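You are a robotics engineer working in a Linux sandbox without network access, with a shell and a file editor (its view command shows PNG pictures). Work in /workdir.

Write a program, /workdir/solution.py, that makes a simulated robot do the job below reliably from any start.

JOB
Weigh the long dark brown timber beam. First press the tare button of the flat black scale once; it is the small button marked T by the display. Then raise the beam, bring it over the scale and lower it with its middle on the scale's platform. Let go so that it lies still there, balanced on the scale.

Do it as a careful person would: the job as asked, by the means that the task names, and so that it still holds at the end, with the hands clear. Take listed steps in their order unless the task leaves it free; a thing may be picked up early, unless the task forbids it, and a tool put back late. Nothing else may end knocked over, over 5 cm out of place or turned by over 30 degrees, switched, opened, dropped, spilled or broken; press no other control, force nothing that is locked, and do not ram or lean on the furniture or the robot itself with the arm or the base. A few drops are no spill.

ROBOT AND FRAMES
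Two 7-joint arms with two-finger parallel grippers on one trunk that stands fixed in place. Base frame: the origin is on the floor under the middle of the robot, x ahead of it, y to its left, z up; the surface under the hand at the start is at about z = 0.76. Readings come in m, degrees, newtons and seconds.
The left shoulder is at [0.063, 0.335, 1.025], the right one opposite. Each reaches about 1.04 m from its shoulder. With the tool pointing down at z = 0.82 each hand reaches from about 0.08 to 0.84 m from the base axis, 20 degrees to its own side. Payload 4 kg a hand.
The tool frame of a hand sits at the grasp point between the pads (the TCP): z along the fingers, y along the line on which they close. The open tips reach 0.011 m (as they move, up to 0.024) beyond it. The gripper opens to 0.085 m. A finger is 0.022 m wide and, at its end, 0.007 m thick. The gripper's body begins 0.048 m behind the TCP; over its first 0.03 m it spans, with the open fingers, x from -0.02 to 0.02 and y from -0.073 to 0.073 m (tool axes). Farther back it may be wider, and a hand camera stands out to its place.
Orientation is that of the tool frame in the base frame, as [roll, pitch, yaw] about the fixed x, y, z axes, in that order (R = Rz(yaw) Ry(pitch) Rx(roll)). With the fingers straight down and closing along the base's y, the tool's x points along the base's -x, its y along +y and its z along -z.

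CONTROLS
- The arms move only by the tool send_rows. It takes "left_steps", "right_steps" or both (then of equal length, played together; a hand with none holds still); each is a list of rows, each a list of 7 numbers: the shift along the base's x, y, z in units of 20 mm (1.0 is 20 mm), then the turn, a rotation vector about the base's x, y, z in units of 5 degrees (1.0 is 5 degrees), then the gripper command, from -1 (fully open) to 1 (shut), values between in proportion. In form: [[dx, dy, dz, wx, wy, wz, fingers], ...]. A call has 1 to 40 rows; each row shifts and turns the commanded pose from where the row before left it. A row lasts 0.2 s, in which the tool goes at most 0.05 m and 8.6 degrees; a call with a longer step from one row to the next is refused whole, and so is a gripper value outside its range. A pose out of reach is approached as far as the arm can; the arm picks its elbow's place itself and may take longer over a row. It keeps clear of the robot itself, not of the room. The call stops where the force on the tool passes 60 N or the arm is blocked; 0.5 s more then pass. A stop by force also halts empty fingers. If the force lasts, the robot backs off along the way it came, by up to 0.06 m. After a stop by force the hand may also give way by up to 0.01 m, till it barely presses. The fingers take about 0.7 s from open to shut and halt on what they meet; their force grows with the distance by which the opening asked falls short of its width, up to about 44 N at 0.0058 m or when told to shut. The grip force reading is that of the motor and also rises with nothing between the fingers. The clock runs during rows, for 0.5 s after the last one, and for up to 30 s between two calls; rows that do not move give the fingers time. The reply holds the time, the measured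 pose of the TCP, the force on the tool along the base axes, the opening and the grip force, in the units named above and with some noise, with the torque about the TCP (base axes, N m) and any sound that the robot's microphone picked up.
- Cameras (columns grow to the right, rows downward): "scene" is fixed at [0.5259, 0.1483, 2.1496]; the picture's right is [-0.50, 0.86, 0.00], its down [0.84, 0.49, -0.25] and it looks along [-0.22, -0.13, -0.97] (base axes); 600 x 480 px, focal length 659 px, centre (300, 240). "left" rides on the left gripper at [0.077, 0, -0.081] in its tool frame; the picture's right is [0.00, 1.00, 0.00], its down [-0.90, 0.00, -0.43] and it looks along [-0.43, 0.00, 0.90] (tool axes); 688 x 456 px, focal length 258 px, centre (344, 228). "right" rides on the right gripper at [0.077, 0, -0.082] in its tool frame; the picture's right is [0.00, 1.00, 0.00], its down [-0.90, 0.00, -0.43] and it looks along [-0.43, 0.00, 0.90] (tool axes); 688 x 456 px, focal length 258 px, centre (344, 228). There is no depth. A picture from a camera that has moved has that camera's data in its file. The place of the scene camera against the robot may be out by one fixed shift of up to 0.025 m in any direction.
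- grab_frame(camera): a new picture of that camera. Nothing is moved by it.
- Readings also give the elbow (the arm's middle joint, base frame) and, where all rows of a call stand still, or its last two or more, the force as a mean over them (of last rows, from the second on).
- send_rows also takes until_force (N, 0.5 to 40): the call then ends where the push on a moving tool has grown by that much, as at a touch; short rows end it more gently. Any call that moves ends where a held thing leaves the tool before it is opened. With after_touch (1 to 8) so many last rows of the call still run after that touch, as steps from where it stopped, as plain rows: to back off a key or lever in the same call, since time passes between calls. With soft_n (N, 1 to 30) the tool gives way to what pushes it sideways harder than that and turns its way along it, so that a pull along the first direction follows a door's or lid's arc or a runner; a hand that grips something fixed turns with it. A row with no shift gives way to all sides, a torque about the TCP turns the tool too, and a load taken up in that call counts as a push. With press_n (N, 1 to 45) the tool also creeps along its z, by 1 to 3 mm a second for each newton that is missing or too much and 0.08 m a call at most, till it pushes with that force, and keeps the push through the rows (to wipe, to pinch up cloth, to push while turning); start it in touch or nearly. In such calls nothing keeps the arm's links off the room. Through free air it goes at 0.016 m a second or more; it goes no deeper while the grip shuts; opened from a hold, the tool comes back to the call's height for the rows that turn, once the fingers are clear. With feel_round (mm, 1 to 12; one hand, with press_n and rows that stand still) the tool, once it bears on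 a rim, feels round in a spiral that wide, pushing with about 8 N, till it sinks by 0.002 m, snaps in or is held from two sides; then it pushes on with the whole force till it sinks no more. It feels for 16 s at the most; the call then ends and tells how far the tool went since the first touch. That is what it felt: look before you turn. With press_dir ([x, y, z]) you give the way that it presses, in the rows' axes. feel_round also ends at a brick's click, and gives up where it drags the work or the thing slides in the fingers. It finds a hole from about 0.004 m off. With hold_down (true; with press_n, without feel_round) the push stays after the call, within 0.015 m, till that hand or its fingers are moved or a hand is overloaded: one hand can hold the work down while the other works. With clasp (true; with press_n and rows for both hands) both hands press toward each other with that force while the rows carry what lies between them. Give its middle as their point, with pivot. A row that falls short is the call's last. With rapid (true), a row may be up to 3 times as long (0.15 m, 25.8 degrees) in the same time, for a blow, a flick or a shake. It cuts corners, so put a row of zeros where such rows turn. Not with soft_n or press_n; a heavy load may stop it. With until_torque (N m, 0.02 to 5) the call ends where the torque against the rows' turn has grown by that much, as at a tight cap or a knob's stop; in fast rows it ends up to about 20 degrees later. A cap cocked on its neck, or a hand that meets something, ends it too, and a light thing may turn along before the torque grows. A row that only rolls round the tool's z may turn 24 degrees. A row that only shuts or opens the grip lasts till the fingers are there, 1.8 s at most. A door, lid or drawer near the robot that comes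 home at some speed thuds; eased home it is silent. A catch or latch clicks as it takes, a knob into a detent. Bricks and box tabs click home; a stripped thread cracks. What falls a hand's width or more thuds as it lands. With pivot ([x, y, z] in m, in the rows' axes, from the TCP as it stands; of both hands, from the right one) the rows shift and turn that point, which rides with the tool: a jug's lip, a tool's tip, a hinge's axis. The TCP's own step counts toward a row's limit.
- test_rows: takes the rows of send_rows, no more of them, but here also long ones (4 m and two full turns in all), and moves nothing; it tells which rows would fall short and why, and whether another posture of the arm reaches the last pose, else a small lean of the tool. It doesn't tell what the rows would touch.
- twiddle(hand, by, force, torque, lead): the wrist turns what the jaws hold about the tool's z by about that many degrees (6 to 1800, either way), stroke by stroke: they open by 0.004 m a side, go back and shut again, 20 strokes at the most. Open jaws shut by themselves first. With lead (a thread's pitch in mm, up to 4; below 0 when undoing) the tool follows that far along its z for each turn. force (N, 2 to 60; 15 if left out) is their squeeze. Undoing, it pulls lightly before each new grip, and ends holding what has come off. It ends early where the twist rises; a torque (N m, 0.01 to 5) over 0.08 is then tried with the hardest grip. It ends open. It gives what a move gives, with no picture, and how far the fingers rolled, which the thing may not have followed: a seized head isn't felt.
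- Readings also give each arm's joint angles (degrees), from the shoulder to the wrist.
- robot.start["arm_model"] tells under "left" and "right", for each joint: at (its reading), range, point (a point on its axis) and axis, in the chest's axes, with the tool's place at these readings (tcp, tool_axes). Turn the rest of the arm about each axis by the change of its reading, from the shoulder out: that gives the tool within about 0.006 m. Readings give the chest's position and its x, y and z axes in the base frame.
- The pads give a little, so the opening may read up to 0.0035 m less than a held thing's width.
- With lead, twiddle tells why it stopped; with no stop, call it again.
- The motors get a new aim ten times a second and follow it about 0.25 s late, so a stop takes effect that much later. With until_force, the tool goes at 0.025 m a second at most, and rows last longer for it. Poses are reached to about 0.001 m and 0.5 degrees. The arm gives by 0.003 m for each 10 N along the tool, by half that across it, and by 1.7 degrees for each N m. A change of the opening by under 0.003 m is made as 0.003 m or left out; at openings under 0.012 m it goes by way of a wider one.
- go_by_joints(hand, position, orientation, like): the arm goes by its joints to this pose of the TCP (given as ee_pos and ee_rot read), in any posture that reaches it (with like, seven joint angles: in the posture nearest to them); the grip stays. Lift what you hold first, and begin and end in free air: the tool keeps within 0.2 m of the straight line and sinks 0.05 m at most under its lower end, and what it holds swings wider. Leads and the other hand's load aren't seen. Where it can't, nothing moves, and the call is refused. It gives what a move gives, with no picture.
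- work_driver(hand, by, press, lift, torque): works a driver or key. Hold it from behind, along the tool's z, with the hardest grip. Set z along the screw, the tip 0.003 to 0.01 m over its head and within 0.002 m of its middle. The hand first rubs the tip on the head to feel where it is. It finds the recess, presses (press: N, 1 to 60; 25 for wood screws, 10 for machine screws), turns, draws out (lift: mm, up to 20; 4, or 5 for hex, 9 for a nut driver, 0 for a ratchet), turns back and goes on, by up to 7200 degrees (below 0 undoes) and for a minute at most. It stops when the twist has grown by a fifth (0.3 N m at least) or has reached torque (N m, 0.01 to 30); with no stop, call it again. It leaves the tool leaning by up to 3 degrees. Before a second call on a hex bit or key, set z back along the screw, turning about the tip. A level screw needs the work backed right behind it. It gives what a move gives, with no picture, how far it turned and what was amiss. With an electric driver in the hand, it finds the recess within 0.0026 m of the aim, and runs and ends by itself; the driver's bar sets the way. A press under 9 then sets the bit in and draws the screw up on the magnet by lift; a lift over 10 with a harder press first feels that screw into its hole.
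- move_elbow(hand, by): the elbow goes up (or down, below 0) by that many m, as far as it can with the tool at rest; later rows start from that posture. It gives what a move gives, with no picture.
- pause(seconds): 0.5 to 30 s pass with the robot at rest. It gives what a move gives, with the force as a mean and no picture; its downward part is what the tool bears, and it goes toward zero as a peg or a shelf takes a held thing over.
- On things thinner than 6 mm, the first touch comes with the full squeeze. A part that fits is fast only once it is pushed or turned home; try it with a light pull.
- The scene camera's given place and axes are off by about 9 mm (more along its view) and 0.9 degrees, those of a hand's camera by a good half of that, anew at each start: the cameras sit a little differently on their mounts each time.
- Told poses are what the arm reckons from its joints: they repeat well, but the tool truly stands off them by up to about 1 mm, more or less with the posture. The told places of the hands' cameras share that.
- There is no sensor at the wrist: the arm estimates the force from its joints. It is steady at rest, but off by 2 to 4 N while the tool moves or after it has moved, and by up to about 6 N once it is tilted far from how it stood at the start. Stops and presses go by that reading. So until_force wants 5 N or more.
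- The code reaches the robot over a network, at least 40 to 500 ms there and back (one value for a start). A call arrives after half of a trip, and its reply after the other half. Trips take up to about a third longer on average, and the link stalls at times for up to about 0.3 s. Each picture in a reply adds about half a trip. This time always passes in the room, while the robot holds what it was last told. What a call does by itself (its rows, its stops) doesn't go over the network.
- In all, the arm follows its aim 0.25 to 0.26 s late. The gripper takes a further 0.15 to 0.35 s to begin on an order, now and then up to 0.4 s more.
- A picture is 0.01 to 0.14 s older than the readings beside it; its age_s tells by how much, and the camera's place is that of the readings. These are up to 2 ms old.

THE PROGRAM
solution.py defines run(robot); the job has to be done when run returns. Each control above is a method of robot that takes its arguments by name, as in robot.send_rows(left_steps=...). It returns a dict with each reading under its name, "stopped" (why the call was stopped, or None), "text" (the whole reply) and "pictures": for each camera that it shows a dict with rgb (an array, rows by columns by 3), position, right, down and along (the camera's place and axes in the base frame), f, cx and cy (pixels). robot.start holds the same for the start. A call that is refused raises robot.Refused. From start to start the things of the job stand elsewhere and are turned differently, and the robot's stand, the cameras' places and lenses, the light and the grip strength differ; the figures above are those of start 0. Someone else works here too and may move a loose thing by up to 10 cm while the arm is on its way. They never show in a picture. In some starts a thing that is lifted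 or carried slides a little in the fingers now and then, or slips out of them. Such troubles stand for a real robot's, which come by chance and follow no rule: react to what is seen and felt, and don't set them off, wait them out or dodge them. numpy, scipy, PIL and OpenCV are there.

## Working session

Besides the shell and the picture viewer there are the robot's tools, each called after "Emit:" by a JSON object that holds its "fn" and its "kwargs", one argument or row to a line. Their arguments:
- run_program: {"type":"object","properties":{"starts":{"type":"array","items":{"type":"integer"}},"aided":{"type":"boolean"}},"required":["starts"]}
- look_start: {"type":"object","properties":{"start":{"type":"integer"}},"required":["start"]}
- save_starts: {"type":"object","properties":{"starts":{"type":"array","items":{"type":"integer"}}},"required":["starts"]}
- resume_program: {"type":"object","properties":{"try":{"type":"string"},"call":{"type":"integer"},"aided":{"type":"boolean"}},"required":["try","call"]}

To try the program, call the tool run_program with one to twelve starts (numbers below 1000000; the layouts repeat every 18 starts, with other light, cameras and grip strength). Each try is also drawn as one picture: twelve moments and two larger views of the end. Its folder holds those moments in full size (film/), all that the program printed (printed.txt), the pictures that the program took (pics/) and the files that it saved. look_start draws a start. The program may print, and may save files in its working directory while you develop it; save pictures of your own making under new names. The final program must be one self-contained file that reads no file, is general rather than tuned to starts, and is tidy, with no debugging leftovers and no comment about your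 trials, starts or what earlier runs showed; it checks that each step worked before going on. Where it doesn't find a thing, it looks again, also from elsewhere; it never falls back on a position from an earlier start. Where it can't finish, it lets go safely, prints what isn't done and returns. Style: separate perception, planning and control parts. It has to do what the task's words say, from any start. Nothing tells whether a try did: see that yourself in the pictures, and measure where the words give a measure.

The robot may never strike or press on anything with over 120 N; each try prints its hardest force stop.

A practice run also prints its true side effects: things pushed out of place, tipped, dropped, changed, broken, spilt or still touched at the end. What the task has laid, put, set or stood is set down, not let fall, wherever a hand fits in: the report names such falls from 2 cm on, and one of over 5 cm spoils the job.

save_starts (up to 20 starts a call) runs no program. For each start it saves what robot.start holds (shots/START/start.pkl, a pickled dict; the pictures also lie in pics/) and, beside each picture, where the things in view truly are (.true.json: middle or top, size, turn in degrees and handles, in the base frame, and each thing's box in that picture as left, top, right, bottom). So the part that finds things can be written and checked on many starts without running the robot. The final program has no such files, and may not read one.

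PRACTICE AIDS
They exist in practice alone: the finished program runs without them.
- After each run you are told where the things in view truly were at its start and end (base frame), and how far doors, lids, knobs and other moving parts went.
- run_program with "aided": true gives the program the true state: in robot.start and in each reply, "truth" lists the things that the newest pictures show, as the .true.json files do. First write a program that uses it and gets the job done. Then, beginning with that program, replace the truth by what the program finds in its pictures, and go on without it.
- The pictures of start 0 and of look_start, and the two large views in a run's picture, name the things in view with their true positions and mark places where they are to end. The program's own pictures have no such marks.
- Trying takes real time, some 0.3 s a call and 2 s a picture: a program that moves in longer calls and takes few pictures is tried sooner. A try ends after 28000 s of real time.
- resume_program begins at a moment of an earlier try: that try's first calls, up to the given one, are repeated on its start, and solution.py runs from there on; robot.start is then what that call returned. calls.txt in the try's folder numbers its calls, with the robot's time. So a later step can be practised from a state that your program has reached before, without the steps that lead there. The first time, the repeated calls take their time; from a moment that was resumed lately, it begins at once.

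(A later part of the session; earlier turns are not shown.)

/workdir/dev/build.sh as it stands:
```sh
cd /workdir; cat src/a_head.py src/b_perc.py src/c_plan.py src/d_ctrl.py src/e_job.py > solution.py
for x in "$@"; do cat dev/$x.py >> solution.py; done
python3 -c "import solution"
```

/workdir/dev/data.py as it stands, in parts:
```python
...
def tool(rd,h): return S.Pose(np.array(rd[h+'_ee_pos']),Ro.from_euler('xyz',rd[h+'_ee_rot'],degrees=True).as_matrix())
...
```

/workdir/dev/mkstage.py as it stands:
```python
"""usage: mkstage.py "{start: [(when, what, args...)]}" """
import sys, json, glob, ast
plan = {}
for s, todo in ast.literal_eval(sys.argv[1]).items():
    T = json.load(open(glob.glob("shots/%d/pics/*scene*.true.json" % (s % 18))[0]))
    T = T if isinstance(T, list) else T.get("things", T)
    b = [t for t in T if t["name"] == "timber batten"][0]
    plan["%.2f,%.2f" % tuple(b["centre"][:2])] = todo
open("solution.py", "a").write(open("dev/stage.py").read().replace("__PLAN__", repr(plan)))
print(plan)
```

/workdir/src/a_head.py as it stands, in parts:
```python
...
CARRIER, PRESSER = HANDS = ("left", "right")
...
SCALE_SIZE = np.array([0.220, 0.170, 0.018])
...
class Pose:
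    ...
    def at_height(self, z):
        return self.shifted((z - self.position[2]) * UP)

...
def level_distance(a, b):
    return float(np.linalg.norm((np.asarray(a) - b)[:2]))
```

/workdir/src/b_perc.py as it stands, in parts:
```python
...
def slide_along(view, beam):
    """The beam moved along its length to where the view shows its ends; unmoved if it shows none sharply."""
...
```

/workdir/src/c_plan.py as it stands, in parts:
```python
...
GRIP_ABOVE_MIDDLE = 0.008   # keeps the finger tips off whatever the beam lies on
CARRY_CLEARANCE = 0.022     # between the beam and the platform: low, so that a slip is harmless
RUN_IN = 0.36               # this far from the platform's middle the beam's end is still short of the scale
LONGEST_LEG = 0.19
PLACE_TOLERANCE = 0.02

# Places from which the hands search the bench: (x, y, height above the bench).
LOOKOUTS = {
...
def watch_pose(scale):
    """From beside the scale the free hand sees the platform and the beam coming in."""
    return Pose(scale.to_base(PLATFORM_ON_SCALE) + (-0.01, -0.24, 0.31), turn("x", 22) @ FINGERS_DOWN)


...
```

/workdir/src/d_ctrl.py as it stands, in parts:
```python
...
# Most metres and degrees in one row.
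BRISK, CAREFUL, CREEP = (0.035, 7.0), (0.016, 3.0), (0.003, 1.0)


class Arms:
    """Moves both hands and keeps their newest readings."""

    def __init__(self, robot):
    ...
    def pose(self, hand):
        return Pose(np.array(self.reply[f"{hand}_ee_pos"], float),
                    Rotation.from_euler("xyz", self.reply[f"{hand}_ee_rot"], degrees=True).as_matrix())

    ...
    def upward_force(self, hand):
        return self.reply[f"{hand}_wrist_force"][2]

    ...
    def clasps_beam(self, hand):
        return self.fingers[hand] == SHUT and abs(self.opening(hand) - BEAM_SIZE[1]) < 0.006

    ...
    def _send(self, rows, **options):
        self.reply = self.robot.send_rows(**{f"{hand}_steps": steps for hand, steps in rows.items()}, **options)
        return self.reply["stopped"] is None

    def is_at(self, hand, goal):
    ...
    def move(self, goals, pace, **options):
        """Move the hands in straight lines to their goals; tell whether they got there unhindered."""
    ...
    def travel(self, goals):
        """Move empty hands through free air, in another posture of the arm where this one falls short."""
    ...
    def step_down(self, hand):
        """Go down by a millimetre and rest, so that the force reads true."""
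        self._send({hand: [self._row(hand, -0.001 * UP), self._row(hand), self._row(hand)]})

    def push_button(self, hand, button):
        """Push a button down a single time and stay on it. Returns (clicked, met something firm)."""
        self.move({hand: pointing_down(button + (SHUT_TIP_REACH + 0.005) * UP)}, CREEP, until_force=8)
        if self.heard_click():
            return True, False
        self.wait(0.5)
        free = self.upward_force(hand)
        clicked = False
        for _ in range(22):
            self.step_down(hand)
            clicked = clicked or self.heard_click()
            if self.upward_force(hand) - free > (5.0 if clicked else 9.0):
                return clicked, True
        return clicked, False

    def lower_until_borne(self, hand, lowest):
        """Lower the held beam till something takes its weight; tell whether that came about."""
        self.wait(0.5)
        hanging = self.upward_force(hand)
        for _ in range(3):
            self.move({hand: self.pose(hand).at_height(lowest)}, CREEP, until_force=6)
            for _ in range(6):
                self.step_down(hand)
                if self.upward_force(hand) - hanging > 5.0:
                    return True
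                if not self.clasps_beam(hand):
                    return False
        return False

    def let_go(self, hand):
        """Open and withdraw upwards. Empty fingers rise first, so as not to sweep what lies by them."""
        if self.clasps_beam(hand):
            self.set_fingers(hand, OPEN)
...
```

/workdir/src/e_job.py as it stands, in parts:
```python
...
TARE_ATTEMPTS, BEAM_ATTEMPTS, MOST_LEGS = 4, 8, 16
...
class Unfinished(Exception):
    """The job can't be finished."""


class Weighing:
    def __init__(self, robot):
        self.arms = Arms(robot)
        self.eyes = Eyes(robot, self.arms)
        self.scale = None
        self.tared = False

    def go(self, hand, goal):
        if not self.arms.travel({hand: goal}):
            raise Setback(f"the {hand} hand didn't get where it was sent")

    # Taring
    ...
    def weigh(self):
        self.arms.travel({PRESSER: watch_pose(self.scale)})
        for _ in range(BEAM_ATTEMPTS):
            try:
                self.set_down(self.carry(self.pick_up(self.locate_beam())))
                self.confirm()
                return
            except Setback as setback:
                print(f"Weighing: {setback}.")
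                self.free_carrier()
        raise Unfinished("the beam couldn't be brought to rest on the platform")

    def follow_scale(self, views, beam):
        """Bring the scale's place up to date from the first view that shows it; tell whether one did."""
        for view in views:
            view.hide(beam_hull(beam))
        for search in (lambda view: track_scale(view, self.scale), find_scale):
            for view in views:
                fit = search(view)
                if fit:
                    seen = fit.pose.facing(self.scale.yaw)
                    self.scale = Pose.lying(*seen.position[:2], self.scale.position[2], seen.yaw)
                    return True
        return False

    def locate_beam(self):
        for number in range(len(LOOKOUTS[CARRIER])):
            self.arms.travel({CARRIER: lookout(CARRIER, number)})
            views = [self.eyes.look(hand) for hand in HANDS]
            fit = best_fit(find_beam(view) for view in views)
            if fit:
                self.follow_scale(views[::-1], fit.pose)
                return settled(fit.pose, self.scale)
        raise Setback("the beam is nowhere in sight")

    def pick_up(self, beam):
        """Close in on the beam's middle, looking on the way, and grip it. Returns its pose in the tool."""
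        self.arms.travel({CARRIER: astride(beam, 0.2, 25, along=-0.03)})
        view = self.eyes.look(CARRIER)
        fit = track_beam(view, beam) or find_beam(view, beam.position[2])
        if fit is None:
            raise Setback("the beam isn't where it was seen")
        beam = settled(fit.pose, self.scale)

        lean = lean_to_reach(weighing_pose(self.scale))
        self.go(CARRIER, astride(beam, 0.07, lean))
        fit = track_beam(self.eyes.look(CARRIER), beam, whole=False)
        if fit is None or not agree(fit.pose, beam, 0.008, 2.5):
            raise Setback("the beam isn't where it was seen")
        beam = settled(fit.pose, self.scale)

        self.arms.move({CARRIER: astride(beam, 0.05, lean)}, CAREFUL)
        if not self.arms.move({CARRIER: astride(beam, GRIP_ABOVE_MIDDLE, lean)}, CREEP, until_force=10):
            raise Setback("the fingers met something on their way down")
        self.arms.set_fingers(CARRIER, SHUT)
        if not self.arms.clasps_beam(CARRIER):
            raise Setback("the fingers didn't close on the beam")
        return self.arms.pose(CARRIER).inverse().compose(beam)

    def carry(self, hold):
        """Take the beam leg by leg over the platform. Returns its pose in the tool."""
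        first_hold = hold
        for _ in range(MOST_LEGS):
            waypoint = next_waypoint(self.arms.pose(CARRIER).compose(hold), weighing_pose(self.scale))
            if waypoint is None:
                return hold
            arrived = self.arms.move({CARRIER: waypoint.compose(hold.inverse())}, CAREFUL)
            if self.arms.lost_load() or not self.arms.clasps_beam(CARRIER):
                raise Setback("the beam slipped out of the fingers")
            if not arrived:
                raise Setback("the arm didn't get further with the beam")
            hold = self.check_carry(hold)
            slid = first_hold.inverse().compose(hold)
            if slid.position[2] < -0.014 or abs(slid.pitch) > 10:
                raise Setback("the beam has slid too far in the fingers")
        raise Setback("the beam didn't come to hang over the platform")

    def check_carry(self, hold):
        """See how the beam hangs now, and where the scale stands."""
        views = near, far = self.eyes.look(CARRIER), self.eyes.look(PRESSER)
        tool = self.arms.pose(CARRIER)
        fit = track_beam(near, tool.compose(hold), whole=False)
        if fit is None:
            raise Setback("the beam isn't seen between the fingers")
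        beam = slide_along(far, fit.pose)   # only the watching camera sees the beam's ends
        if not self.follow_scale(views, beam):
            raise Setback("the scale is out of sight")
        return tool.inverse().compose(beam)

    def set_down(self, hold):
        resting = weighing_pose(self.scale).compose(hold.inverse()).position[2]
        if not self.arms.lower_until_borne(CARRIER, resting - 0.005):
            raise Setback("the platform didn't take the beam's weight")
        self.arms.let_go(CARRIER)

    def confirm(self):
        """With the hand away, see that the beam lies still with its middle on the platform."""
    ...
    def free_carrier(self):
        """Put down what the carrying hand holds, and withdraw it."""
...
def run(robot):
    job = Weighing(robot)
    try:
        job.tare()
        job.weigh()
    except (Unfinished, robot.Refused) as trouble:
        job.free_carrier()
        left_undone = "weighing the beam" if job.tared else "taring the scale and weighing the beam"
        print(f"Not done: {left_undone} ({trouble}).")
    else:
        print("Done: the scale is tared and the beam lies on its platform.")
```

View /workdir/runs/008_start4/film.png

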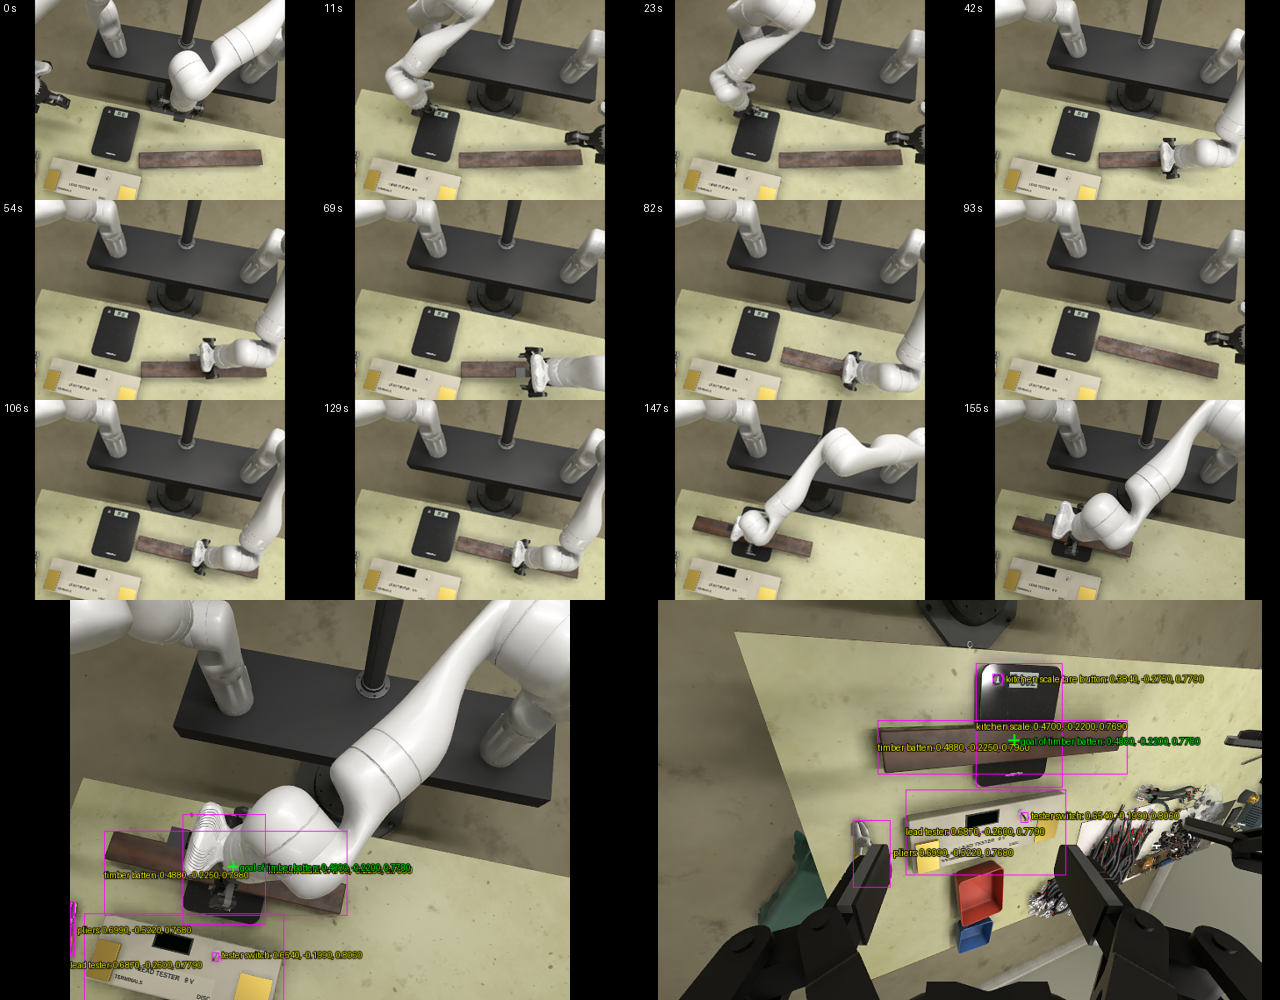

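```bash
cd /workdir && awk '/next_way/{c++} c>=3' runs/008_start3/dbg.txt | grep -v "^paus.* r \[" | cut -c1-150 | head -62; echo ======; awk '/^send 8[0-9]/{f=1} f' runs/008_start10/dbg.txt | grep -v "^paus.* r \[" | cut -c1-150 | tail -42 | head -30
```

```text
    next_waypoint [0.4977 0.1387 0.8199] y89.3 p-0.0
send 54.6 l [0.4982, 0.1386, 0.8282] Fz -8.3 gap 0.0621 [  6  37 -13 102  -9  38  82]
look left ([0.498, 0.135, 0.82], 90.0, 0) ([0.47, -0.22, 0.769], -90.0, 0)
look right ([0.498, 0.134, 0.82], 90.0, 0) ([0.47, -0.22, 0.769], -90.0, 0)
    track_beam [0.498  0.1395 0.8194] y88.7 p0.2 sup 1.00 n 41 d 20.0
    track_beam [0.507 0.144 0.817] y89.0 p0.1 sup 0.98 n 133 d 6.6
    find_beam [0.5059 0.1405 0.8197] y89.1 p0.1 sup 0.98 n 132 d 6.6
    track_scale None
    track_scale [ 0.4749 -0.2211  0.7698] y-0.8 p0.0 sup 0.84 n 162 d 0.6
    next_waypoint [ 0.4955 -0.0409  0.8199] y89.2 p-0.0
send 58.6 l [0.4953, -0.0423, 0.8282] Fz -6.6 gap 0.0621 [30 44 -8 86 -8 43 62]
look left ([0.495, -0.046, 0.821], 90.0, 0) ([0.47, -0.22, 0.769], -90.0, 0)
look right ([0.495, -0.046, 0.821], 90.0, 0) ([0.47, -0.22, 0.769], -90.0, 0)
    track_beam [ 0.4957 -0.0414  0.8198] y88.9 p-0.3 sup 1.00 n 40 d 20.0
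    track_beam None
    find_beam None
    track_scale None
    track_scale [ 0.475  -0.223   0.7691] y-0.4 p0.0 sup 0.80 n 136 d 0.6
    next_waypoint [ 0.493  -0.2231  0.8199] y89.6 p-0.0
send 66.3 l [0.4925, -0.2218, 0.8314] Fz 4.5 gap 0.0621 [46 58 -4 54 -6 58 45]
look left ([0.493, -0.222, 0.798], 90.0, 0) ([0.47, -0.22, 0.769], -90.0, 0)
look right ([0.493, -0.222, 0.798], 90.0, 0) ([0.47, -0.22, 0.769], -90.0, 0)
    track_beam None
paus 68.1 l [0.4925, -0.2219, 0.8314] Fz 4.7 gap 0.0621 [46 58 -4 54 -6 58 45]
send 69.3 l [0.4925, -0.222, 0.8313] Fz 1.0 gap 0.0621 [46 58 -4 54 -6 58 45] stopped in row 3 (left hand): the force on the tool changed by as much a
send 70.6 l [0.4925, -0.2221, 0.8313] Fz 2.4 gap 0.0621 [46 58 -4 54 -6 58 45]
send 71.9 l [0.4926, -0.2221, 0.8313] Fz 4.0 gap 0.0621 [46 58 -4 54 -6 58 45]
send 73.2 l [0.4926, -0.2222, 0.8313] Fz 4.4 gap 0.0621 [46 58 -5 54 -6 58 45]
send 74.5 l [0.4926, -0.2223, 0.8313] Fz 6.3 gap 0.0621 [46 58 -5 54 -6 58 45]
send 75.8 l [0.4929, -0.2222, 0.8316] Fz 6.8 gap 0.0621 [46 58 -5 54 -6 58 45]
send 77.0 l [0.493, -0.2223, 0.8316] Fz 8.1 gap 0.0621 [46 58 -5 54 -6 58 45]
send 78.3 l [0.493, -0.2223, 0.8315] Fz 0.0 gap 0.0621 [46 58 -5 55 -6 58 45] stopped in row 3 (left hand): the force on the tool changed by as much a
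send 79.6 l [0.493, -0.2225, 0.8315] Fz 3.3 gap 0.0621 [46 58 -5 55 -6 58 45]
send 80.9 l [0.4931, -0.2226, 0.8315] Fz 3.8 gap 0.0621 [46 58 -5 55 -6 58 45]
send 82.1 l [0.4931, -0.2227, 0.8315] Fz 5.6 gap 0.0621 [46 58 -5 54 -6 58 45]
send 83.4 l [0.493, -0.2229, 0.8313] Fz 6.2 gap 0.0621 [46 58 -5 54 -6 58 45]
send 84.7 l [0.4931, -0.223, 0.8313] Fz 7.5 gap 0.0621 [46 58 -5 54 -6 58 45]
send 86.0 l [0.4931, -0.2231, 0.8313] Fz 8.3 gap 0.0621 [46 58 -5 54 -6 58 45]
send 87.3 l [0.4931, -0.2232, 0.8313] Fz 0.1 gap 0.0621 [46 58 -5 55 -6 57 45] stopped in row 3 (left hand): the force on the tool changed by as much 
send 88.8 l [0.493, -0.2232, 0.8313] Fz 0.9 gap 0.0621 [46 58 -5 55 -6 58 45]
send 90.0 l [0.4931, -0.2232, 0.8312] Fz 3.6 gap 0.0621 [46 58 -5 55 -6 58 45]
send 91.3 l [0.4931, -0.2233, 0.8312] Fz 5.2 gap 0.0621 [46 58 -5 55 -6 58 45]
send 92.6 l [0.4931, -0.2233, 0.8312] Fz 5.8 gap 0.0621 [46 58 -5 55 -6 58 45]
send 93.9 l [0.4931, -0.2233, 0.8312] Fz 6.3 gap 0.0621 [46 58 -5 55 -6 57 45]
send 95.2 l [0.4931, -0.2234, 0.8312] Fz 8.7 gap 0.0621 [46 58 -5 55 -6 57 45]
send 97.5 l [0.4931, -0.2234, 0.8312] Fz -0.7 gap 0.0853 [46 58 -5 55 -6 57 45]
send 99.4 l [0.493, -0.2237, 0.9147] Fz -0.2 gap 0.0853 [46 54 -5 48 -5 68 43]
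send 103.4 l [0.4494, 0.2709, 1.1198] Fz -0.2 gap 0.0853 [ -8  12 -21  80   4  89 167]
look left ([0.493, -0.223, 0.798], 90.0, 0) ([0.47, -0.22, 0.769], -90.0, 0)
look right ([0.493, -0.223, 0.798], 90.0, 0) ([0.47, -0.22, 0.769], -90.0, 0)
    find_beam [ 0.495  -0.226   0.7826] y90.6 p-1.3 sup 0.82 n 157 d 4.3
    find_beam [ 0.5    -0.2215  0.7918] y89.7 p-1.3 sup 0.84 n 254 d 1.0
    track_scale [ 0.4751 -0.2199  0.7691] y-0.7 p-0.0 sup 0.83 n 121 d 0.6
    settled [ 0.5    -0.2215  0.7979] y89.7 p-0.0
send 108.4 l [0.5012, -0.2513, 0.9986] Fz -0.8 gap 0.0853 [ 42  50  -9  44 -11  69  46]
look left ([0.493, -0.223, 0.798], 90.0, 0) ([0.47, -0.22, 0.769], -90.0, 0)
    track_beam [ 0.4941 -0.2185  0.8011] y89.0 p-0.5 sup 0.93 n 185 d 2.7
    settled [ 0.4941 -0.2185  0.7979] y89.0 p-0.0
    lean_to_reach 14
send 110.3 l [0.494, -0.2184, 0.8671] Fz 0.0 gap 0.0853 [46 55 -4 53 -7 62 46]
look left ([0.493, -0.223, 0.798], 90.0, 0) ([0.47, -0.22, 0.769], -90.0, 0)
    track_beam [ 0.4934 -0.2185  0.7982] y89.1 p-0.2 sup 0.84 n 98 d 20.0
======
    track_scale [ 0.5203 -0.1752  0.7696] y-0.3 p0.0 sup 0.87 n 146 d 0.6
    next_waypoint [ 0.5383 -0.1753  0.8203] y89.7 p-0.0
send 90.5 l [0.5375, -0.1758, 0.8308] Fz -7.2 gap 0.0619 [ 44  57   6  56 -18  58  56]
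look left ([0.537, -0.176, 0.823], 90.0, 0) ([0.52, -0.17, 0.769], -90.0, 0)
look right ([0.537, -0.176, 0.822], 90.0, 0) ([0.52, -0.17, 0.769], -90.0, 0)
    track_beam [ 0.5373 -0.1759  0.8207] y90.3 p0.2 sup 0.83 n 30 d 20.0
    track_beam [ 0.5405 -0.1751  0.8196] y89.6 p0.1 sup 0.82 n 115 d 0.9
    track_scale [ 0.5199 -0.1695  0.7678] y-0.0 p-0.0 sup 1.00 n 68 d 0.3
    next_waypoint [ 0.5379 -0.1695  0.8203] y90.0 p-0.0
send 110.6 l [0.5384, -0.1706, 0.8305] Fz -8.2 gap 0.0619 [ 44  57   6  56 -17  59  57]
look left ([0.539, -0.17, 0.822], 90.0, 1) ([0.529, -0.144, 0.769], -102.0, 0)
look right ([0.539, -0.17, 0.822], 90.0, 1) ([0.529, -0.144, 0.769], -102.0, 0)
    track_beam [ 0.5389 -0.1698  0.8205] y89.8 p-0.4 sup 0.81 n 29 d 20.0
    track_beam [ 0.5401 -0.1696  0.8204] y89.5 p-0.6 sup 0.81 n 112 d 0.9
    track_scale [ 0.5286 -0.1434  0.768 ] y-11.5 p-0.0 sup 1.00 n 55 d 0.5
    next_waypoint [ 0.5389 -0.1696  0.8203] y78.5 p-0.0
send 113.0 l [0.5386, -0.1703, 0.8291] Fz -6.0 gap 0.0619 [ 42  58   2  53 -15  62  67]
look left ([0.539, -0.17, 0.821], 79.0, 1) ([0.529, -0.144, 0.769], -102.0, 0)
look right ([0.538, -0.169, 0.822], 78.0, 1) ([0.529, -0.144, 0.769], -102.0, 0)
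    track_beam [ 0.5387 -0.1694  0.8195] y79.1 p-0.1 sup 0.89 n 32 d 20.0
    track_beam [ 0.5384 -0.1678  0.8223] y78.6 p-0.1 sup 0.80 n 110 d 1.1
    track_scale [ 0.5286 -0.1441  0.7677] y-12.0 p-0.0 sup 1.00 n 59 d 0.4
    next_waypoint [ 0.5462 -0.1478  0.8203] y78.0 p-0.0
send 115.1 l [0.5455, -0.1502, 0.8303] Fz -7.4 gap 0.0619 [ 40  58   3  55 -17  63  71]
look left ([0.545, -0.15, 0.819], 78.0, 0) ([0.529, -0.144, 0.769], -102.0, 0)
look right ([0.545, -0.15, 0.821], 78.0, 0) ([0.529, -0.144, 0.769], -102.0, 0)
    track_beam [ 0.5457 -0.1477  0.8173] y77.8 p-0.1 sup 0.89 n 33 d 20.0
    track_beam [ 0.5451 -0.1461  0.8211] y78.1 p0.1 sup 0.69 n 95 d 1.3
    track_scale [ 0.5286 -0.1439  0.768 ] y-12.0 p-0.0 sup 1.00 n 71 d 0.3
    next_waypoint None
```

```bash
cd /workdir && python3 - <<'EOF'
def sub(path, old, new):
    s = open(path).read()
    assert s.count(old) == 1, (path, old, s.count(old))
    open(path, "w").write(s.replace(old, new))

sub("src/d_ctrl.py", '''        self.reply = self.robot.send_rows(**{f"{hand}_steps": steps for hand, steps in rows.items()}, **options)
        return self.reply["stopped"] is None
''', '''        """Play the rows of each hand; tell whether they ran to their end."""
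        try:
            self.reply = self.robot.send_rows(**{f"{hand}_steps": steps for hand, steps in rows.items()}, **options)
        except self.robot.Refused:
            return False
        return self.reply["stopped"] is None
''')
sub("src/d_ctrl.py", '''            self.move({hand: self.pose(hand).at_height(lowest)}, CREEP, until_force=6)
            for _ in range(6):
                self.step_down(hand)
                if self.upward_force(hand) - hanging > 5.0:
                    return True
                if not self.clasps_beam(hand):
                    return False
        return False
''', '''            self.move({hand: self.pose(hand).at_height(lowest)}, CREEP, until_force=6)
            height = self.pose(hand).position[2]
            for _ in range(6):
                self.step_down(hand)
                if not self.clasps_beam(hand):
                    return False
                if self.upward_force(hand) - hanging > BORNE_FORCE:
                    return True
            if height - self.pose(hand).position[2] < 0.002:    # it was borne already: the hand doesn't sink
                return True
        return False
''')
sub("src/d_ctrl.py", '''(5.0 if clicked else 9.0)''', '''(CLICKED_FORCE if clicked else FIRM_FORCE)''')
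sub("src/d_ctrl.py", '''BRISK, CAREFUL, CREEP = (0.035, 7.0), (0.016, 3.0), (0.003, 1.0)
''', '''BRISK, CAREFUL, CREEP = (0.035, 7.0), (0.016, 3.0), (0.003, 1.0)

CLICKED_FORCE = 5.0     # sends a button that has clicked to the end of its travel
FIRM_FORCE = 9.0        # more than any button needs
BORNE_FORCE = 5.0       # most of the beam's weight
''')

sub("src/c_plan.py", '''CARRY_CLEARANCE = 0.022     # between the beam and the platform: low, so that a slip is harmless''',
    '''CARRY_CLEARANCE = 0.022     # between the carried beam and the platform''')
sub("src/c_plan.py", '''PLACE_TOLERANCE = 0.02
''', '''PLACE_TOLERANCE = 0.02
MOST_SAG, MOST_TIP = 0.014, 10.0    # a beam that has slid further in the fingers is put down and gripped anew
''')

sub("src/e_job.py", '''        self.arms.travel({PRESSER: watch_pose(self.scale)})
        for _ in range(BEAM_ATTEMPTS):
            try:
                self.set_down(self.carry(self.pick_up(self.locate_beam())))
                self.confirm()
''', '''        for _ in range(BEAM_ATTEMPTS):
            try:
                beam = self.locate_beam()
                hold = self.pick_up(beam)
                hold = self.carry(hold)
                self.set_down(hold)
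                self.confirm()
''')
sub("src/e_job.py", '''    def follow_scale(self, views, beam):''', '''    def keep_watch(self):
        """Keep the free hand beside the scale, out of the carrying hand's way."""
        post = watch_pose(self.scale)
        if np.linalg.norm(self.arms.pose(PRESSER).position - post.position) > 0.03:
            self.arms.travel({PRESSER: post})

    def follow_scale(self, views, beam):''')
sub("src/e_job.py", '''    def locate_beam(self):
        for number''', '''    def locate_beam(self):
        self.keep_watch()
        for number''')
sub("src/e_job.py", '''        for _ in range(MOST_LEGS):
            waypoint''', '''        for _ in range(MOST_LEGS):
            self.keep_watch()
            waypoint''')
sub("src/e_job.py", "if slid.position[2] < -0.014 or abs(slid.pitch) > 10:", "if slid.position[2] < -MOST_SAG or abs(slid.pitch) > MOST_TIP:")
sub("src/e_job.py", '''        beam = slide_along(far, fit.pose)   # only the watching camera sees the beam's ends
''', '''        beam = fit.pose
        if level_distance(beam.position, self.scale.position) < SCALE_SIZE[1] / 2:
            beam = slide_along(far, beam)   # the leading end has passed the scale and shows against the bench
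''')
sub("src/e_job.py", '''    except (Unfinished, robot.Refused) as trouble:
        job.free_carrier()
''', '''    except Unfinished as trouble:
''')
sub("src/e_job.py", '''    """The job can't be finished."""''', '''    """The job can't be finished; the hands have let go and withdrawn."""''')
sub("src/e_job.py", '''class Weighing:
    def __init__''', '''class Weighing:
    """The steps of the job. A hold is the pose of the gripped beam in the carrying hand's tool frame."""

    def __init__''')
sub("src/e_job.py", "and grip it. Returns its pose in the tool.", "and grip it. Returns the hold.")
sub("src/e_job.py", "over the platform. Returns its pose in the tool.", "over the platform. Returns the hold as it is by then.")
EOF
sh dev/build.sh trace; python3 dev/mkstage.py "{11:[('close','beam',0.0,0.09,0)], 12:[('near','beam',0.007,-0.08,0)], 13:[('y','sag',0.30)], 14:[('y','sag',0.05)], 15:[('close','beam',0.004,0.035,0)], 16:[('survey','beam',-0.05,0.08,0)], 17:[('y','drop',0.08)]}"; awk 'length>120' src/*.py
```

```text
{'0.45,0.34': [('close', 'beam', 0.0, 0.09, 0)], '0.50,0.32': [('near', 'beam', 0.007, -0.08, 0)], '0.56,0.30': [('y', 'sag', 0.3)], '0.43,0.37': [('y', 'sag', 0.05)], '0.53,0.32': [('close', 'beam', 0.004, 0.035, 0)], '0.52,0.41': [('survey', 'beam', -0.05, 0.08, 0)], '0.40,0.18': [('y', 'drop', 0.08)]}
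```

Emit:
{"fn": "run_program", "kwargs": {
  "starts": [11,12,13,14,15,16,17],
  "aided": true
}}

```text
start 11: the program ran to its end; ended at 100 s after 79 calls; force stops 0; side effects: none; picture: runs/009_start11/film.png
truly, at the start (base frame, m): kitchen scale tare button middle [0.434, -0.275, 0.779], slid to -0.0 (shut 0.0, open 0.002); timber batten middle [0.454, 0.337, 0.78], turned -89.0 degrees; kitchen scale pan top [0.538, -0.22, 0.778], turned -90.0 degrees; kitchen scale middle [0.52, -0.22, 0.769], turned -90.0 degrees; tester switch middle [0.702, -0.2, 0.806], turned to -24.0 degrees (shut -24.0, open 24.0); green wire middle [0.777, 0.202, 0.77], turned to -0.0 degrees (shut -75.0, open 75.0); black wire middle [0.778, 0.203, 0.764], turned to -0.0 degrees (shut -75.0, open 75.0); red wire middle [0.78, 0.202, 0.763], turned to 0.0 degrees (shut -75.0, open 75.0); lead tester middle [0.735, -0.26, 0.779], turned 90.0 degrees; black wire middle [0.854, 0.228, 0.802], turned to 0.0 degrees (shut -75.0, open 75.0); black wire middle [0.886, 0.229, 0.815], turned to 0.0 degrees (shut -75.0, open 75.0); red wire middle [0.887, 0.237, 0.812], turned to 0.0 degrees (shut -75.0, open 75.0); soldered lead middle [0.757, 0.409, 0.772], turned 90.0 degrees; soldered lead middle [0.779, 0.399, 0.771], turned 90.0 degrees; pliable wiring lead middle [0.923, 0.121, 0.798], turned 168.0 degrees; stiff wiring lead middle [0.912, 0.179, 0.805], turned 89.0 degrees
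truly, at the end (base frame, m): kitchen scale tare button middle [0.434, -0.275, 0.779], slid to -0.0 (shut 0.0, open 0.002); timber batten middle [0.54, -0.224, 0.798], turned -88.0 degrees; kitchen scale pan top [0.538, -0.22, 0.778], turned -90.0 degrees; kitchen scale middle [0.52, -0.22, 0.769], turned -90.0 degrees; tester switch middle [0.702, -0.2, 0.806], turned to -24.0 degrees (shut -24.0, open 24.0); lead tester middle [0.735, -0.26, 0.779], turned 90.0 degrees; pliers middle [0.749, -0.522, 0.768], turned -178.0 degrees
truly, parts that move: kitchen scale tare button slides from 0 (shut) to 2 (open) mm: -0 at the start, -0 to 2 on the way, -0 at the end; tester switch turns from -24 (shut) to 24 (open) degrees: -24 at the start, -24 to -24 on the way, -24 at the end; green wire turns from -75 (shut) to 75 (open) degrees: -0 at the start, -0 to -0 on the way, -0 at the end; black wire turns from -75 (shut) to 75 (open) degrees: -0 at the start, -0 to -0 on the way, -0 at the end; red wire turns from -75 (shut) to 75 (open) degrees: 0 at the start, 0 to 0 on the way, 0 at the end; black wire turns from -75 (shut) to 75 (open) degrees: 0 at the start, 0 to 0 on the way, 0 at the end; black wire turns from -75 (shut) to 75 (open) degrees: 0 at the start, 0 to 0 on the way, 0 at the end; red wire turns from -75 (shut) to 75 (open) degrees: 0 at the start, 0 to 0 on the way, 0 at the end
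staged: 0.45,0.34 [('close', 'beam', 0.0, 0.09, 0)]
Weighing: the beam slipped out of the fingers.
Done: the scale is tared and the beam lies on its platform.

start 12: the program ran to its end; ended at 109 s after 89 calls; force stops 0; side effects: none; picture: runs/009_start12/film.png
truly, at the start (base frame, m): kitchen scale tare button middle [0.334, -0.275, 0.779], slid to -0.0 (shut 0.0, open 0.002); timber batten middle [0.501, 0.321, 0.78], turned -85.0 degrees; kitchen scale pan top [0.438, -0.22, 0.778], turned -90.0 degrees; kitchen scale middle [0.42, -0.22, 0.769], turned -90.0 degrees; tester switch middle [0.602, -0.2, 0.806], turned to -24.0 degrees (shut -24.0, open 24.0); lead tester middle [0.635, -0.26, 0.779], turned 90.0 degrees; green wire middle [0.677, 0.202, 0.77], turned to -0.0 degrees (shut -75.0, open 75.0); black wire middle [0.678, 0.203, 0.764], turned to -0.0 degrees (shut -75.0, open 75.0); red wire middle [0.68, 0.202, 0.763], turned to 0.0 degrees (shut -75.0, open 75.0); green wire middle [0.702, 0.191, 0.771], turned to 0.0 degrees (shut -75.0, open 75.0); red wire middle [0.753, 0.219, 0.802], turned to -0.0 degrees (shut -75.0, open 75.0); green wire middle [0.752, 0.224, 0.802], turned to 0.0 degrees (shut -75.0, open 75.0); black wire middle [0.754, 0.228, 0.802], turned to 0.0 degrees (shut -75.0, open 75.0); black wire middle [0.786, 0.229, 0.815], turned to 0.0 degrees (shut -75.0, open 75.0); red wire middle [0.787, 0.237, 0.812], turned to 0.0 degrees (shut -75.0, open 75.0); stiff wiring lead middle [0.812, 0.179, 0.805], turned 89.0 degrees
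truly, at the end (base frame, m): kitchen scale tare button middle [0.334, -0.275, 0.779], slid to -0.0 (shut 0.0, open 0.002); timber batten middle [0.438, -0.224, 0.798], turned -90.0 degrees; kitchen scale pan top [0.438, -0.22, 0.778], turned -90.0 degrees; kitchen scale middle [0.42, -0.22, 0.769], turned -90.0 degrees; tester switch middle [0.602, -0.2, 0.806], turned to -24.0 degrees (shut -24.0, open 24.0); lead tester middle [0.635, -0.26, 0.779], turned 90.0 degrees; pliers middle [0.649, -0.522, 0.768], turned -178.0 degrees
truly, parts that move: kitchen scale tare button slides from 0 (shut) to 2 (open) mm: -0 at the start, -0 to 2 on the way, -0 at the end; tester switch turns from -24 (shut) to 24 (open) degrees: -24 at the start, -24 to -24 on the way, -24 at the end; green wire turns from -75 (shut) to 75 (open) degrees: -0 at the start, -0 to -0 on the way, -0 at the end; black wire turns from -75 (shut) to 75 (open) degrees: -0 at the start, -0 to -0 on the way, -0 at the end; red wire turns from -75 (shut) to 75 (open) degrees: 0 at the start, 0 to 0 on the way, 0 at the end; green wire turns from -75 (shut) to 75 (open) degrees: 0 at the start, 0 to 0 on the way, 0 at the end; red wire turns from -75 (shut) to 75 (open) degrees: -0 at the start, -0 to -0 on the way, -0 at the end; green wire turns from -75 (shut) to 75 (open) degrees: 0 at the start, 0 to 0 on the way, 0 at the end
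staged: 0.50,0.32 [('near', 'beam', 0.007, -0.08, 0)]
Weighing: the beam isn't seen between the fingers.
Done: the scale is tared and the beam lies on its platform.

start 13: the program ran to its end; ended at 94 s after 77 calls; force stops 0; side effects: none; picture: runs/009_start13/film.png
truly, at the start (base frame, m): kitchen scale tare button middle [0.384, -0.275, 0.779], slid to -0.0 (shut 0.0, open 0.002); timber batten middle [0.56, 0.3, 0.78], turned -84.0 degrees; kitchen scale pan top [0.488, -0.22, 0.778], turned -90.0 degrees; kitchen scale middle [0.47, -0.22, 0.769], turned -90.0 degrees; tester switch middle [0.652, -0.2, 0.806], turned to -24.0 degrees (shut -24.0, open 24.0); lead tester middle [0.685, -0.26, 0.779], turned 90.0 degrees; green wire middle [0.727, 0.202, 0.77], turned to -0.0 degrees (shut -75.0, open 75.0); black wire middle [0.728, 0.203, 0.764], turned to -0.0 degrees (shut -75.0, open 75.0); red wire middle [0.73, 0.202, 0.763], turned to 0.0 degrees (shut -75.0, open 75.0); green wire middle [0.752, 0.191, 0.771], turned to 0.0 degrees (shut -75.0, open 75.0); pliers middle [0.699, -0.522, 0.768], turned -178.0 degrees; red wire middle [0.803, 0.219, 0.802], turned to -0.0 degrees (shut -75.0, open 75.0); green wire middle [0.802, 0.224, 0.802], turned to 0.0 degrees (shut -75.0, open 75.0); black wire middle [0.804, 0.228, 0.802], turned to 0.0 degrees (shut -75.0, open 75.0); red reject tray middle [0.87, -0.29, 0.782], turned 94.0 degrees
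truly, at the end (base frame, m): kitchen scale tare button middle [0.384, -0.275, 0.779], slid to -0.0 (shut 0.0, open 0.002); timber batten middle [0.49, -0.221, 0.798], turned -90.0 degrees; kitchen scale pan top [0.488, -0.22, 0.778], turned -90.0 degrees; kitchen scale middle [0.47, -0.22, 0.769], turned -90.0 degrees; tester switch middle [0.652, -0.2, 0.806], turned to -24.0 degrees (shut -24.0, open 24.0); lead tester middle [0.685, -0.26, 0.779], turned 90.0 degrees; pliers middle [0.699, -0.522, 0.768], turned -178.0 degrees
truly, parts that move: kitchen scale tare button slides from 0 (shut) to 2 (open) mm: -0 at the start, -0 to 2 on the way, -0 at the end; tester switch turns from -24 (shut) to 24 (open) degrees: -24 at the start, -24 to -24 on the way, -24 at the end; green wire turns from -75 (shut) to 75 (open) degrees: -0 at the start, -0 to -0 on the way, -0 at the end; black wire turns from -75 (shut) to 75 (open) degrees: -0 at the start, -0 to -0 on the way, -0 at the end; red wire turns from -75 (shut) to 75 (open) degrees: 0 at the start, 0 to 0 on the way, 0 at the end; green wire turns from -75 (shut) to 75 (open) degrees: 0 at the start, 0 to 0 on the way, 0 at the end; red wire turns from -75 (shut) to 75 (open) degrees: -0 at the start, -0 to -0 on the way, -0 at the end; green wire turns from -75 (shut) to 75 (open) degrees: 0 at the start, 0 to 0 on the way, 0 at the end
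staged: 0.56,0.30 [('y', 'sag', 0.3)]
Weighing: the beam slipped out of the fingers.
Done: the scale is tared and the beam lies on its platform.

start 14: the program ran to its end; ended at 162 s after 117 calls; force stops 0; side effects: none; picture: runs/009_start14/film.png
truly, at the start (base frame, m): kitchen scale tare button middle [0.384, -0.325, 0.779], slid to -0.0 (shut 0.0, open 0.002); timber batten middle [0.43, 0.372, 0.78], turned -106.0 degrees; kitchen scale pan top [0.488, -0.27, 0.778], turned -90.0 degrees; green wire middle [0.727, 0.152, 0.77], turned to -0.0 degrees (shut -75.0, open 75.0); kitchen scale middle [0.47, -0.27, 0.769], turned -90.0 degrees; green wire middle [0.802, 0.174, 0.802], turned to 0.0 degrees (shut -75.0, open 75.0); black wire middle [0.804, 0.178, 0.802], turned to 0.0 degrees (shut -75.0, open 75.0); black wire middle [0.836, 0.179, 0.815], turned to 0.0 degrees (shut -75.0, open 75.0); tester switch middle [0.652, -0.25, 0.806], turned to -24.0 degrees (shut -24.0, open 24.0); red wire middle [0.837, 0.187, 0.812], turned to 0.0 degrees (shut -75.0, open 75.0); soldered lead middle [0.707, 0.359, 0.772], turned 90.0 degrees; soldered lead middle [0.729, 0.349, 0.771], turned 90.0 degrees; soldered lead middle [0.747, 0.355, 0.777], turned 91.0 degrees; stiff wiring lead middle [0.862, 0.129, 0.805], turned 89.0 degrees; lead tester middle [0.685, -0.31, 0.779], turned 90.0 degrees; pliable wiring lead middle [0.873, 0.071, 0.798], turned 168.0 degrees
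truly, at the end (base frame, m): kitchen scale tare button middle [0.384, -0.325, 0.779], slid to -0.0 (shut 0.0, open 0.002); timber batten middle [0.487, -0.268, 0.798], turned -90.0 degrees; kitchen scale pan top [0.488, -0.27, 0.778], turned -90.0 degrees; kitchen scale middle [0.47, -0.27, 0.769], turned -90.0 degrees; tester switch middle [0.652, -0.25, 0.806], turned to -24.0 degrees (shut -24.0, open 24.0); lead tester middle [0.685, -0.31, 0.779], turned 90.0 degrees; pliers middle [0.699, -0.572, 0.768], turned -178.0 degrees
truly, parts that move: kitchen scale tare button slides from 0 (shut) to 2 (open) mm: -0 at the start, -0 to 2 on the way, -0 at the end; green wire turns from -75 (shut) to 75 (open) degrees: -0 at the start, -0 to -0 on the way, -0 at the end; green wire turns from -75 (shut) to 75 (open) degrees: 0 at the start, 0 to 0 on the way, 0 at the end; black wire turns from -75 (shut) to 75 (open) degrees: 0 at the start, 0 to 0 on the way, 0 at the end; black wire turns from -75 (shut) to 75 (open) degrees: 0 at the start, 0 to 0 on the way, 0 at the end; tester switch turns from -24 (shut) to 24 (open) degrees: -24 at the start, -24 to -24 on the way, -24 at the end; red wire turns from -75 (shut) to 75 (open) degrees: 0 at the start, 0 to 0 on the way, 0 at the end; black wire turns from -75 (shut) to 75 (open) degrees: -0 at the start, -0 to -0 on the way, -0 at the end
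staged: 0.43,0.37 [('y', 'sag', 0.05)]
Weighing: the beam slipped out of the fingers.
Weighing: the beam slipped out of the fingers.
Weighing: the beam has slid too far in the fingers.
Done: the scale is tared and the beam lies on its platform.

start 15: the program ran to its end; ended at 143 s after 100 calls; force stops 0; side effects: none; picture: runs/009_start15/film.png
truly, at the start (base frame, m): kitchen scale tare button middle [0.434, -0.275, 0.779], slid to -0.0 (shut 0.0, open 0.002); timber batten middle [0.525, 0.324, 0.78], turned 84.0 degrees; kitchen scale pan top [0.538, -0.22, 0.778], turned -90.0 degrees; kitchen scale middle [0.52, -0.22, 0.769], turned -90.0 degrees; tester switch middle [0.702, -0.2, 0.806], turned to -24.0 degrees (shut -24.0, open 24.0); lead tester middle [0.735, -0.26, 0.779], turned 90.0 degrees; green wire middle [0.777, 0.202, 0.77], turned to -0.0 degrees (shut -75.0, open 75.0); black wire middle [0.778, 0.203, 0.764], turned to -0.0 degrees (shut -75.0, open 75.0); red wire middle [0.78, 0.202, 0.763], turned to 0.0 degrees (shut -75.0, open 75.0); green wire middle [0.802, 0.191, 0.771], turned to 0.0 degrees (shut -75.0, open 75.0); soldered lead middle [0.757, 0.409, 0.772], turned 90.0 degrees; soldered lead middle [0.779, 0.399, 0.771], turned 90.0 degrees; pliers middle [0.749, -0.522, 0.768], turned -178.0 degrees
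truly, at the end (base frame, m): kitchen scale tare button middle [0.434, -0.275, 0.779], slid to -0.0 (shut 0.0, open 0.002); timber batten middle [0.539, -0.221, 0.798], turned 92.0 degrees; kitchen scale pan top [0.538, -0.22, 0.778], turned -90.0 degrees; kitchen scale middle [0.52, -0.22, 0.769], turned -90.0 degrees; tester switch middle [0.702, -0.2, 0.806], turned to -24.0 degrees (shut -24.0, open 24.0); lead tester middle [0.735, -0.26, 0.779], turned 90.0 degrees; pliers middle [0.749, -0.522, 0.768], turned -178.0 degrees
truly, parts that move: kitchen scale tare button slides from 0 (shut) to 2 (open) mm: -0 at the start, -0 to 2 on the way, -0 at the end; tester switch turns from -24 (shut) to 24 (open) degrees: -24 at the start, -24 to -24 on the way, -24 at the end; green wire turns from -75 (shut) to 75 (open) degrees: -0 at the start, -0 to -0 on the way, -0 at the end; black wire turns from -75 (shut) to 75 (open) degrees: -0 at the start, -0 to -0 on the way, -0 at the end; red wire turns from -75 (shut) to 75 (open) degrees: 0 at the start, 0 to 0 on the way, 0 at the end; green wire turns from -75 (shut) to 75 (open) degrees: 0 at the start, 0 to 0 on the way, 0 at the end; green wire turns from -75 (shut) to 75 (open) degrees: 0 at the start, 0 to 0 on the way, 0 at the end; black wire turns from -75 (shut) to 75 (open) degrees: 0 at the start, 0 to 0 on the way, 0 at the end
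staged: 0.53,0.32 [('close', 'beam', 0.004, 0.035, 0)]
Weighing: the beam isn't seen between the fingers.
Weighing: the beam slipped out of the fingers.
Done: the scale is tared and the beam lies on its platform.

start 16: the program ran to its end; ended at 89 s after 68 calls; force stops 0; side effects: none; picture: runs/009_start16/film.png
truly, at the start (base frame, m): kitchen scale tare button middle [0.434, -0.225, 0.779], slid to -0.0 (shut 0.0, open 0.002); timber batten middle [0.519, 0.415, 0.78], turned -101.0 degrees; kitchen scale pan top [0.538, -0.17, 0.778], turned -90.0 degrees; kitchen scale middle [0.52, -0.17, 0.769], turned -90.0 degrees; green wire middle [0.777, 0.252, 0.77], turned to -0.0 degrees (shut -75.0, open 75.0); black wire middle [0.778, 0.253, 0.764], turned to -0.0 degrees (shut -75.0, open 75.0); tester switch middle [0.702, -0.15, 0.806], turned to -24.0 degrees (shut -24.0, open 24.0); soldered lead middle [0.757, 0.459, 0.772], turned 90.0 degrees; green wire middle [0.852, 0.274, 0.802], turned to 0.0 degrees (shut -75.0, open 75.0); red wire middle [0.853, 0.269, 0.802], turned to -0.0 degrees (shut -75.0, open 75.0); black wire middle [0.854, 0.278, 0.802], turned to 0.0 degrees (shut -75.0, open 75.0); soldered lead middle [0.779, 0.449, 0.771], turned 90.0 degrees; lead tester middle [0.735, -0.21, 0.779], turned 90.0 degrees; soldered lead middle [0.797, 0.455, 0.777], turned 91.0 degrees; black wire middle [0.886, 0.279, 0.815], turned to 0.0 degrees (shut -75.0, open 75.0); red wire middle [0.887, 0.287, 0.812], turned to 0.0 degrees (shut -75.0, open 75.0)
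truly, at the end (base frame, m): kitchen scale tare button middle [0.434, -0.225, 0.779], slid to -0.0 (shut 0.0, open 0.002); timber batten middle [0.538, -0.173, 0.798], turned -90.0 degrees; kitchen scale pan top [0.538, -0.17, 0.778], turned -90.0 degrees; kitchen scale middle [0.52, -0.17, 0.769], turned -90.0 degrees; tester switch middle [0.702, -0.15, 0.806], turned to -24.0 degrees (shut -24.0, open 24.0); lead tester middle [0.735, -0.21, 0.779], turned 90.0 degrees; pliers middle [0.749, -0.472, 0.768], turned -178.0 degrees
truly, parts that move: kitchen scale tare button slides from 0 (shut) to 2 (open) mm: -0 at the start, -0 to 2 on the way, -0 at the end; green wire turns from -75 (shut) to 75 (open) degrees: -0 at the start, -0 to -0 on the way, -0 at the end; black wire turns from -75 (shut) to 75 (open) degrees: -0 at the start, -0 to -0 on the way, -0 at the end; tester switch turns from -24 (shut) to 24 (open) degrees: -24 at the start, -24 to -24 on the way, -24 at the end; green wire turns from -75 (shut) to 75 (open) degrees: 0 at the start, 0 to 0 on the way, 0 at the end; red wire turns from -75 (shut) to 75 (open) degrees: -0 at the start, -0 to -0 on the way, -0 at the end; black wire turns from -75 (shut) to 75 (open) degrees: 0 at the start, 0 to 0 on the way, 0 at the end; black wire turns from -75 (shut) to 75 (open) degrees: 0 at the start, 0 to 0 on the way, 0 at the end
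staged: 0.52,0.41 [('survey', 'beam', -0.05, 0.08, 0)]
Done: the scale is tared and the beam lies on its platform.

start 17: the program ran to its end; ended at 127 s after 91 calls; force stops 0; side effects: none; picture: runs/009_start17/film.png
truly, at the start (base frame, m): kitchen scale tare button middle [0.334, -0.275, 0.779], slid to -0.0 (shut 0.0, open 0.002); timber batten middle [0.399, 0.183, 0.78], turned -85.0 degrees; kitchen scale pan top [0.438, -0.22, 0.778], turned -90.0 degrees; kitchen scale middle [0.42, -0.22, 0.769], turned -90.0 degrees; tester switch middle [0.602, -0.2, 0.806], turned to -24.0 degrees (shut -24.0, open 24.0); lead tester middle [0.635, -0.26, 0.779], turned 90.0 degrees; pliers middle [0.649, -0.522, 0.768], turned -178.0 degrees; green wire middle [0.677, 0.202, 0.77], turned to -0.0 degrees (shut -75.0, open 75.0); green wire middle [0.702, 0.191, 0.771], turned to 0.0 degrees (shut -75.0, open 75.0); black wire middle [0.678, 0.203, 0.764], turned to -0.0 degrees (shut -75.0, open 75.0); red wire middle [0.68, 0.202, 0.763], turned to 0.0 degrees (shut -75.0, open 75.0); red wire middle [0.704, 0.191, 0.765], turned to -4.0 degrees (shut -75.0, open 75.0); pliable wiring lead middle [0.823, 0.121, 0.798], turned 168.0 degrees; stiff wiring lead middle [0.812, 0.179, 0.805], turned 89.0 degrees; red reject tray middle [0.82, -0.29, 0.782], turned 94.0 degrees; stiff wiring lead middle [0.855, 0.121, 0.791], turned 95.0 degrees
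truly, at the end (base frame, m): kitchen scale tare button middle [0.334, -0.275, 0.779], slid to -0.0 (shut 0.0, open 0.002); timber batten middle [0.437, -0.221, 0.798], turned -90.0 degrees; kitchen scale pan top [0.438, -0.22, 0.778], turned -90.0 degrees; kitchen scale middle [0.42, -0.22, 0.769], turned -90.0 degrees; tester switch middle [0.602, -0.2, 0.806], turned to -24.0 degrees (shut -24.0, open 24.0); lead tester middle [0.635, -0.26, 0.779], turned 90.0 degrees; pliers middle [0.649, -0.522, 0.768], turned -178.0 degrees
truly, parts that move: kitchen scale tare button slides from 0 (shut) to 2 (open) mm: -0 at the start, -0 to 2 on the way, -0 at the end; tester switch turns from -24 (shut) to 24 (open) degrees: -24 at the start, -24 to -24 on the way, -24 at the end; green wire turns from -75 (shut) to 75 (open) degrees: -0 at the start, -0 to -0 on the way, -0 at the end; green wire turns from -75 (shut) to 75 (open) degrees: 0 at the start, 0 to 0 on the way, 0 at the end; black wire turns from -75 (shut) to 75 (open) degrees: -0 at the start, -0 to -0 on the way, -0 at the end; red wire turns from -75 (shut) to 75 (open) degrees: 0 at the start, 0 to 0 on the way, 0 at the end; red wire turns from -75 (shut) to 75 (open) degrees: -4 at the start, -4 to -4 on the way, -4 at the end; green wire turns from -75 (shut) to 75 (open) degrees: 0 at the start, 0 to 0 on the way, 0 at the end
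staged: 0.40,0.18 [('y', 'drop', 0.08)]
Weighing: the beam slipped out of the fingers.
Weighing: the beam slipped out of the fingers.
Done: the scale is tared and the beam lies on its platform.
```

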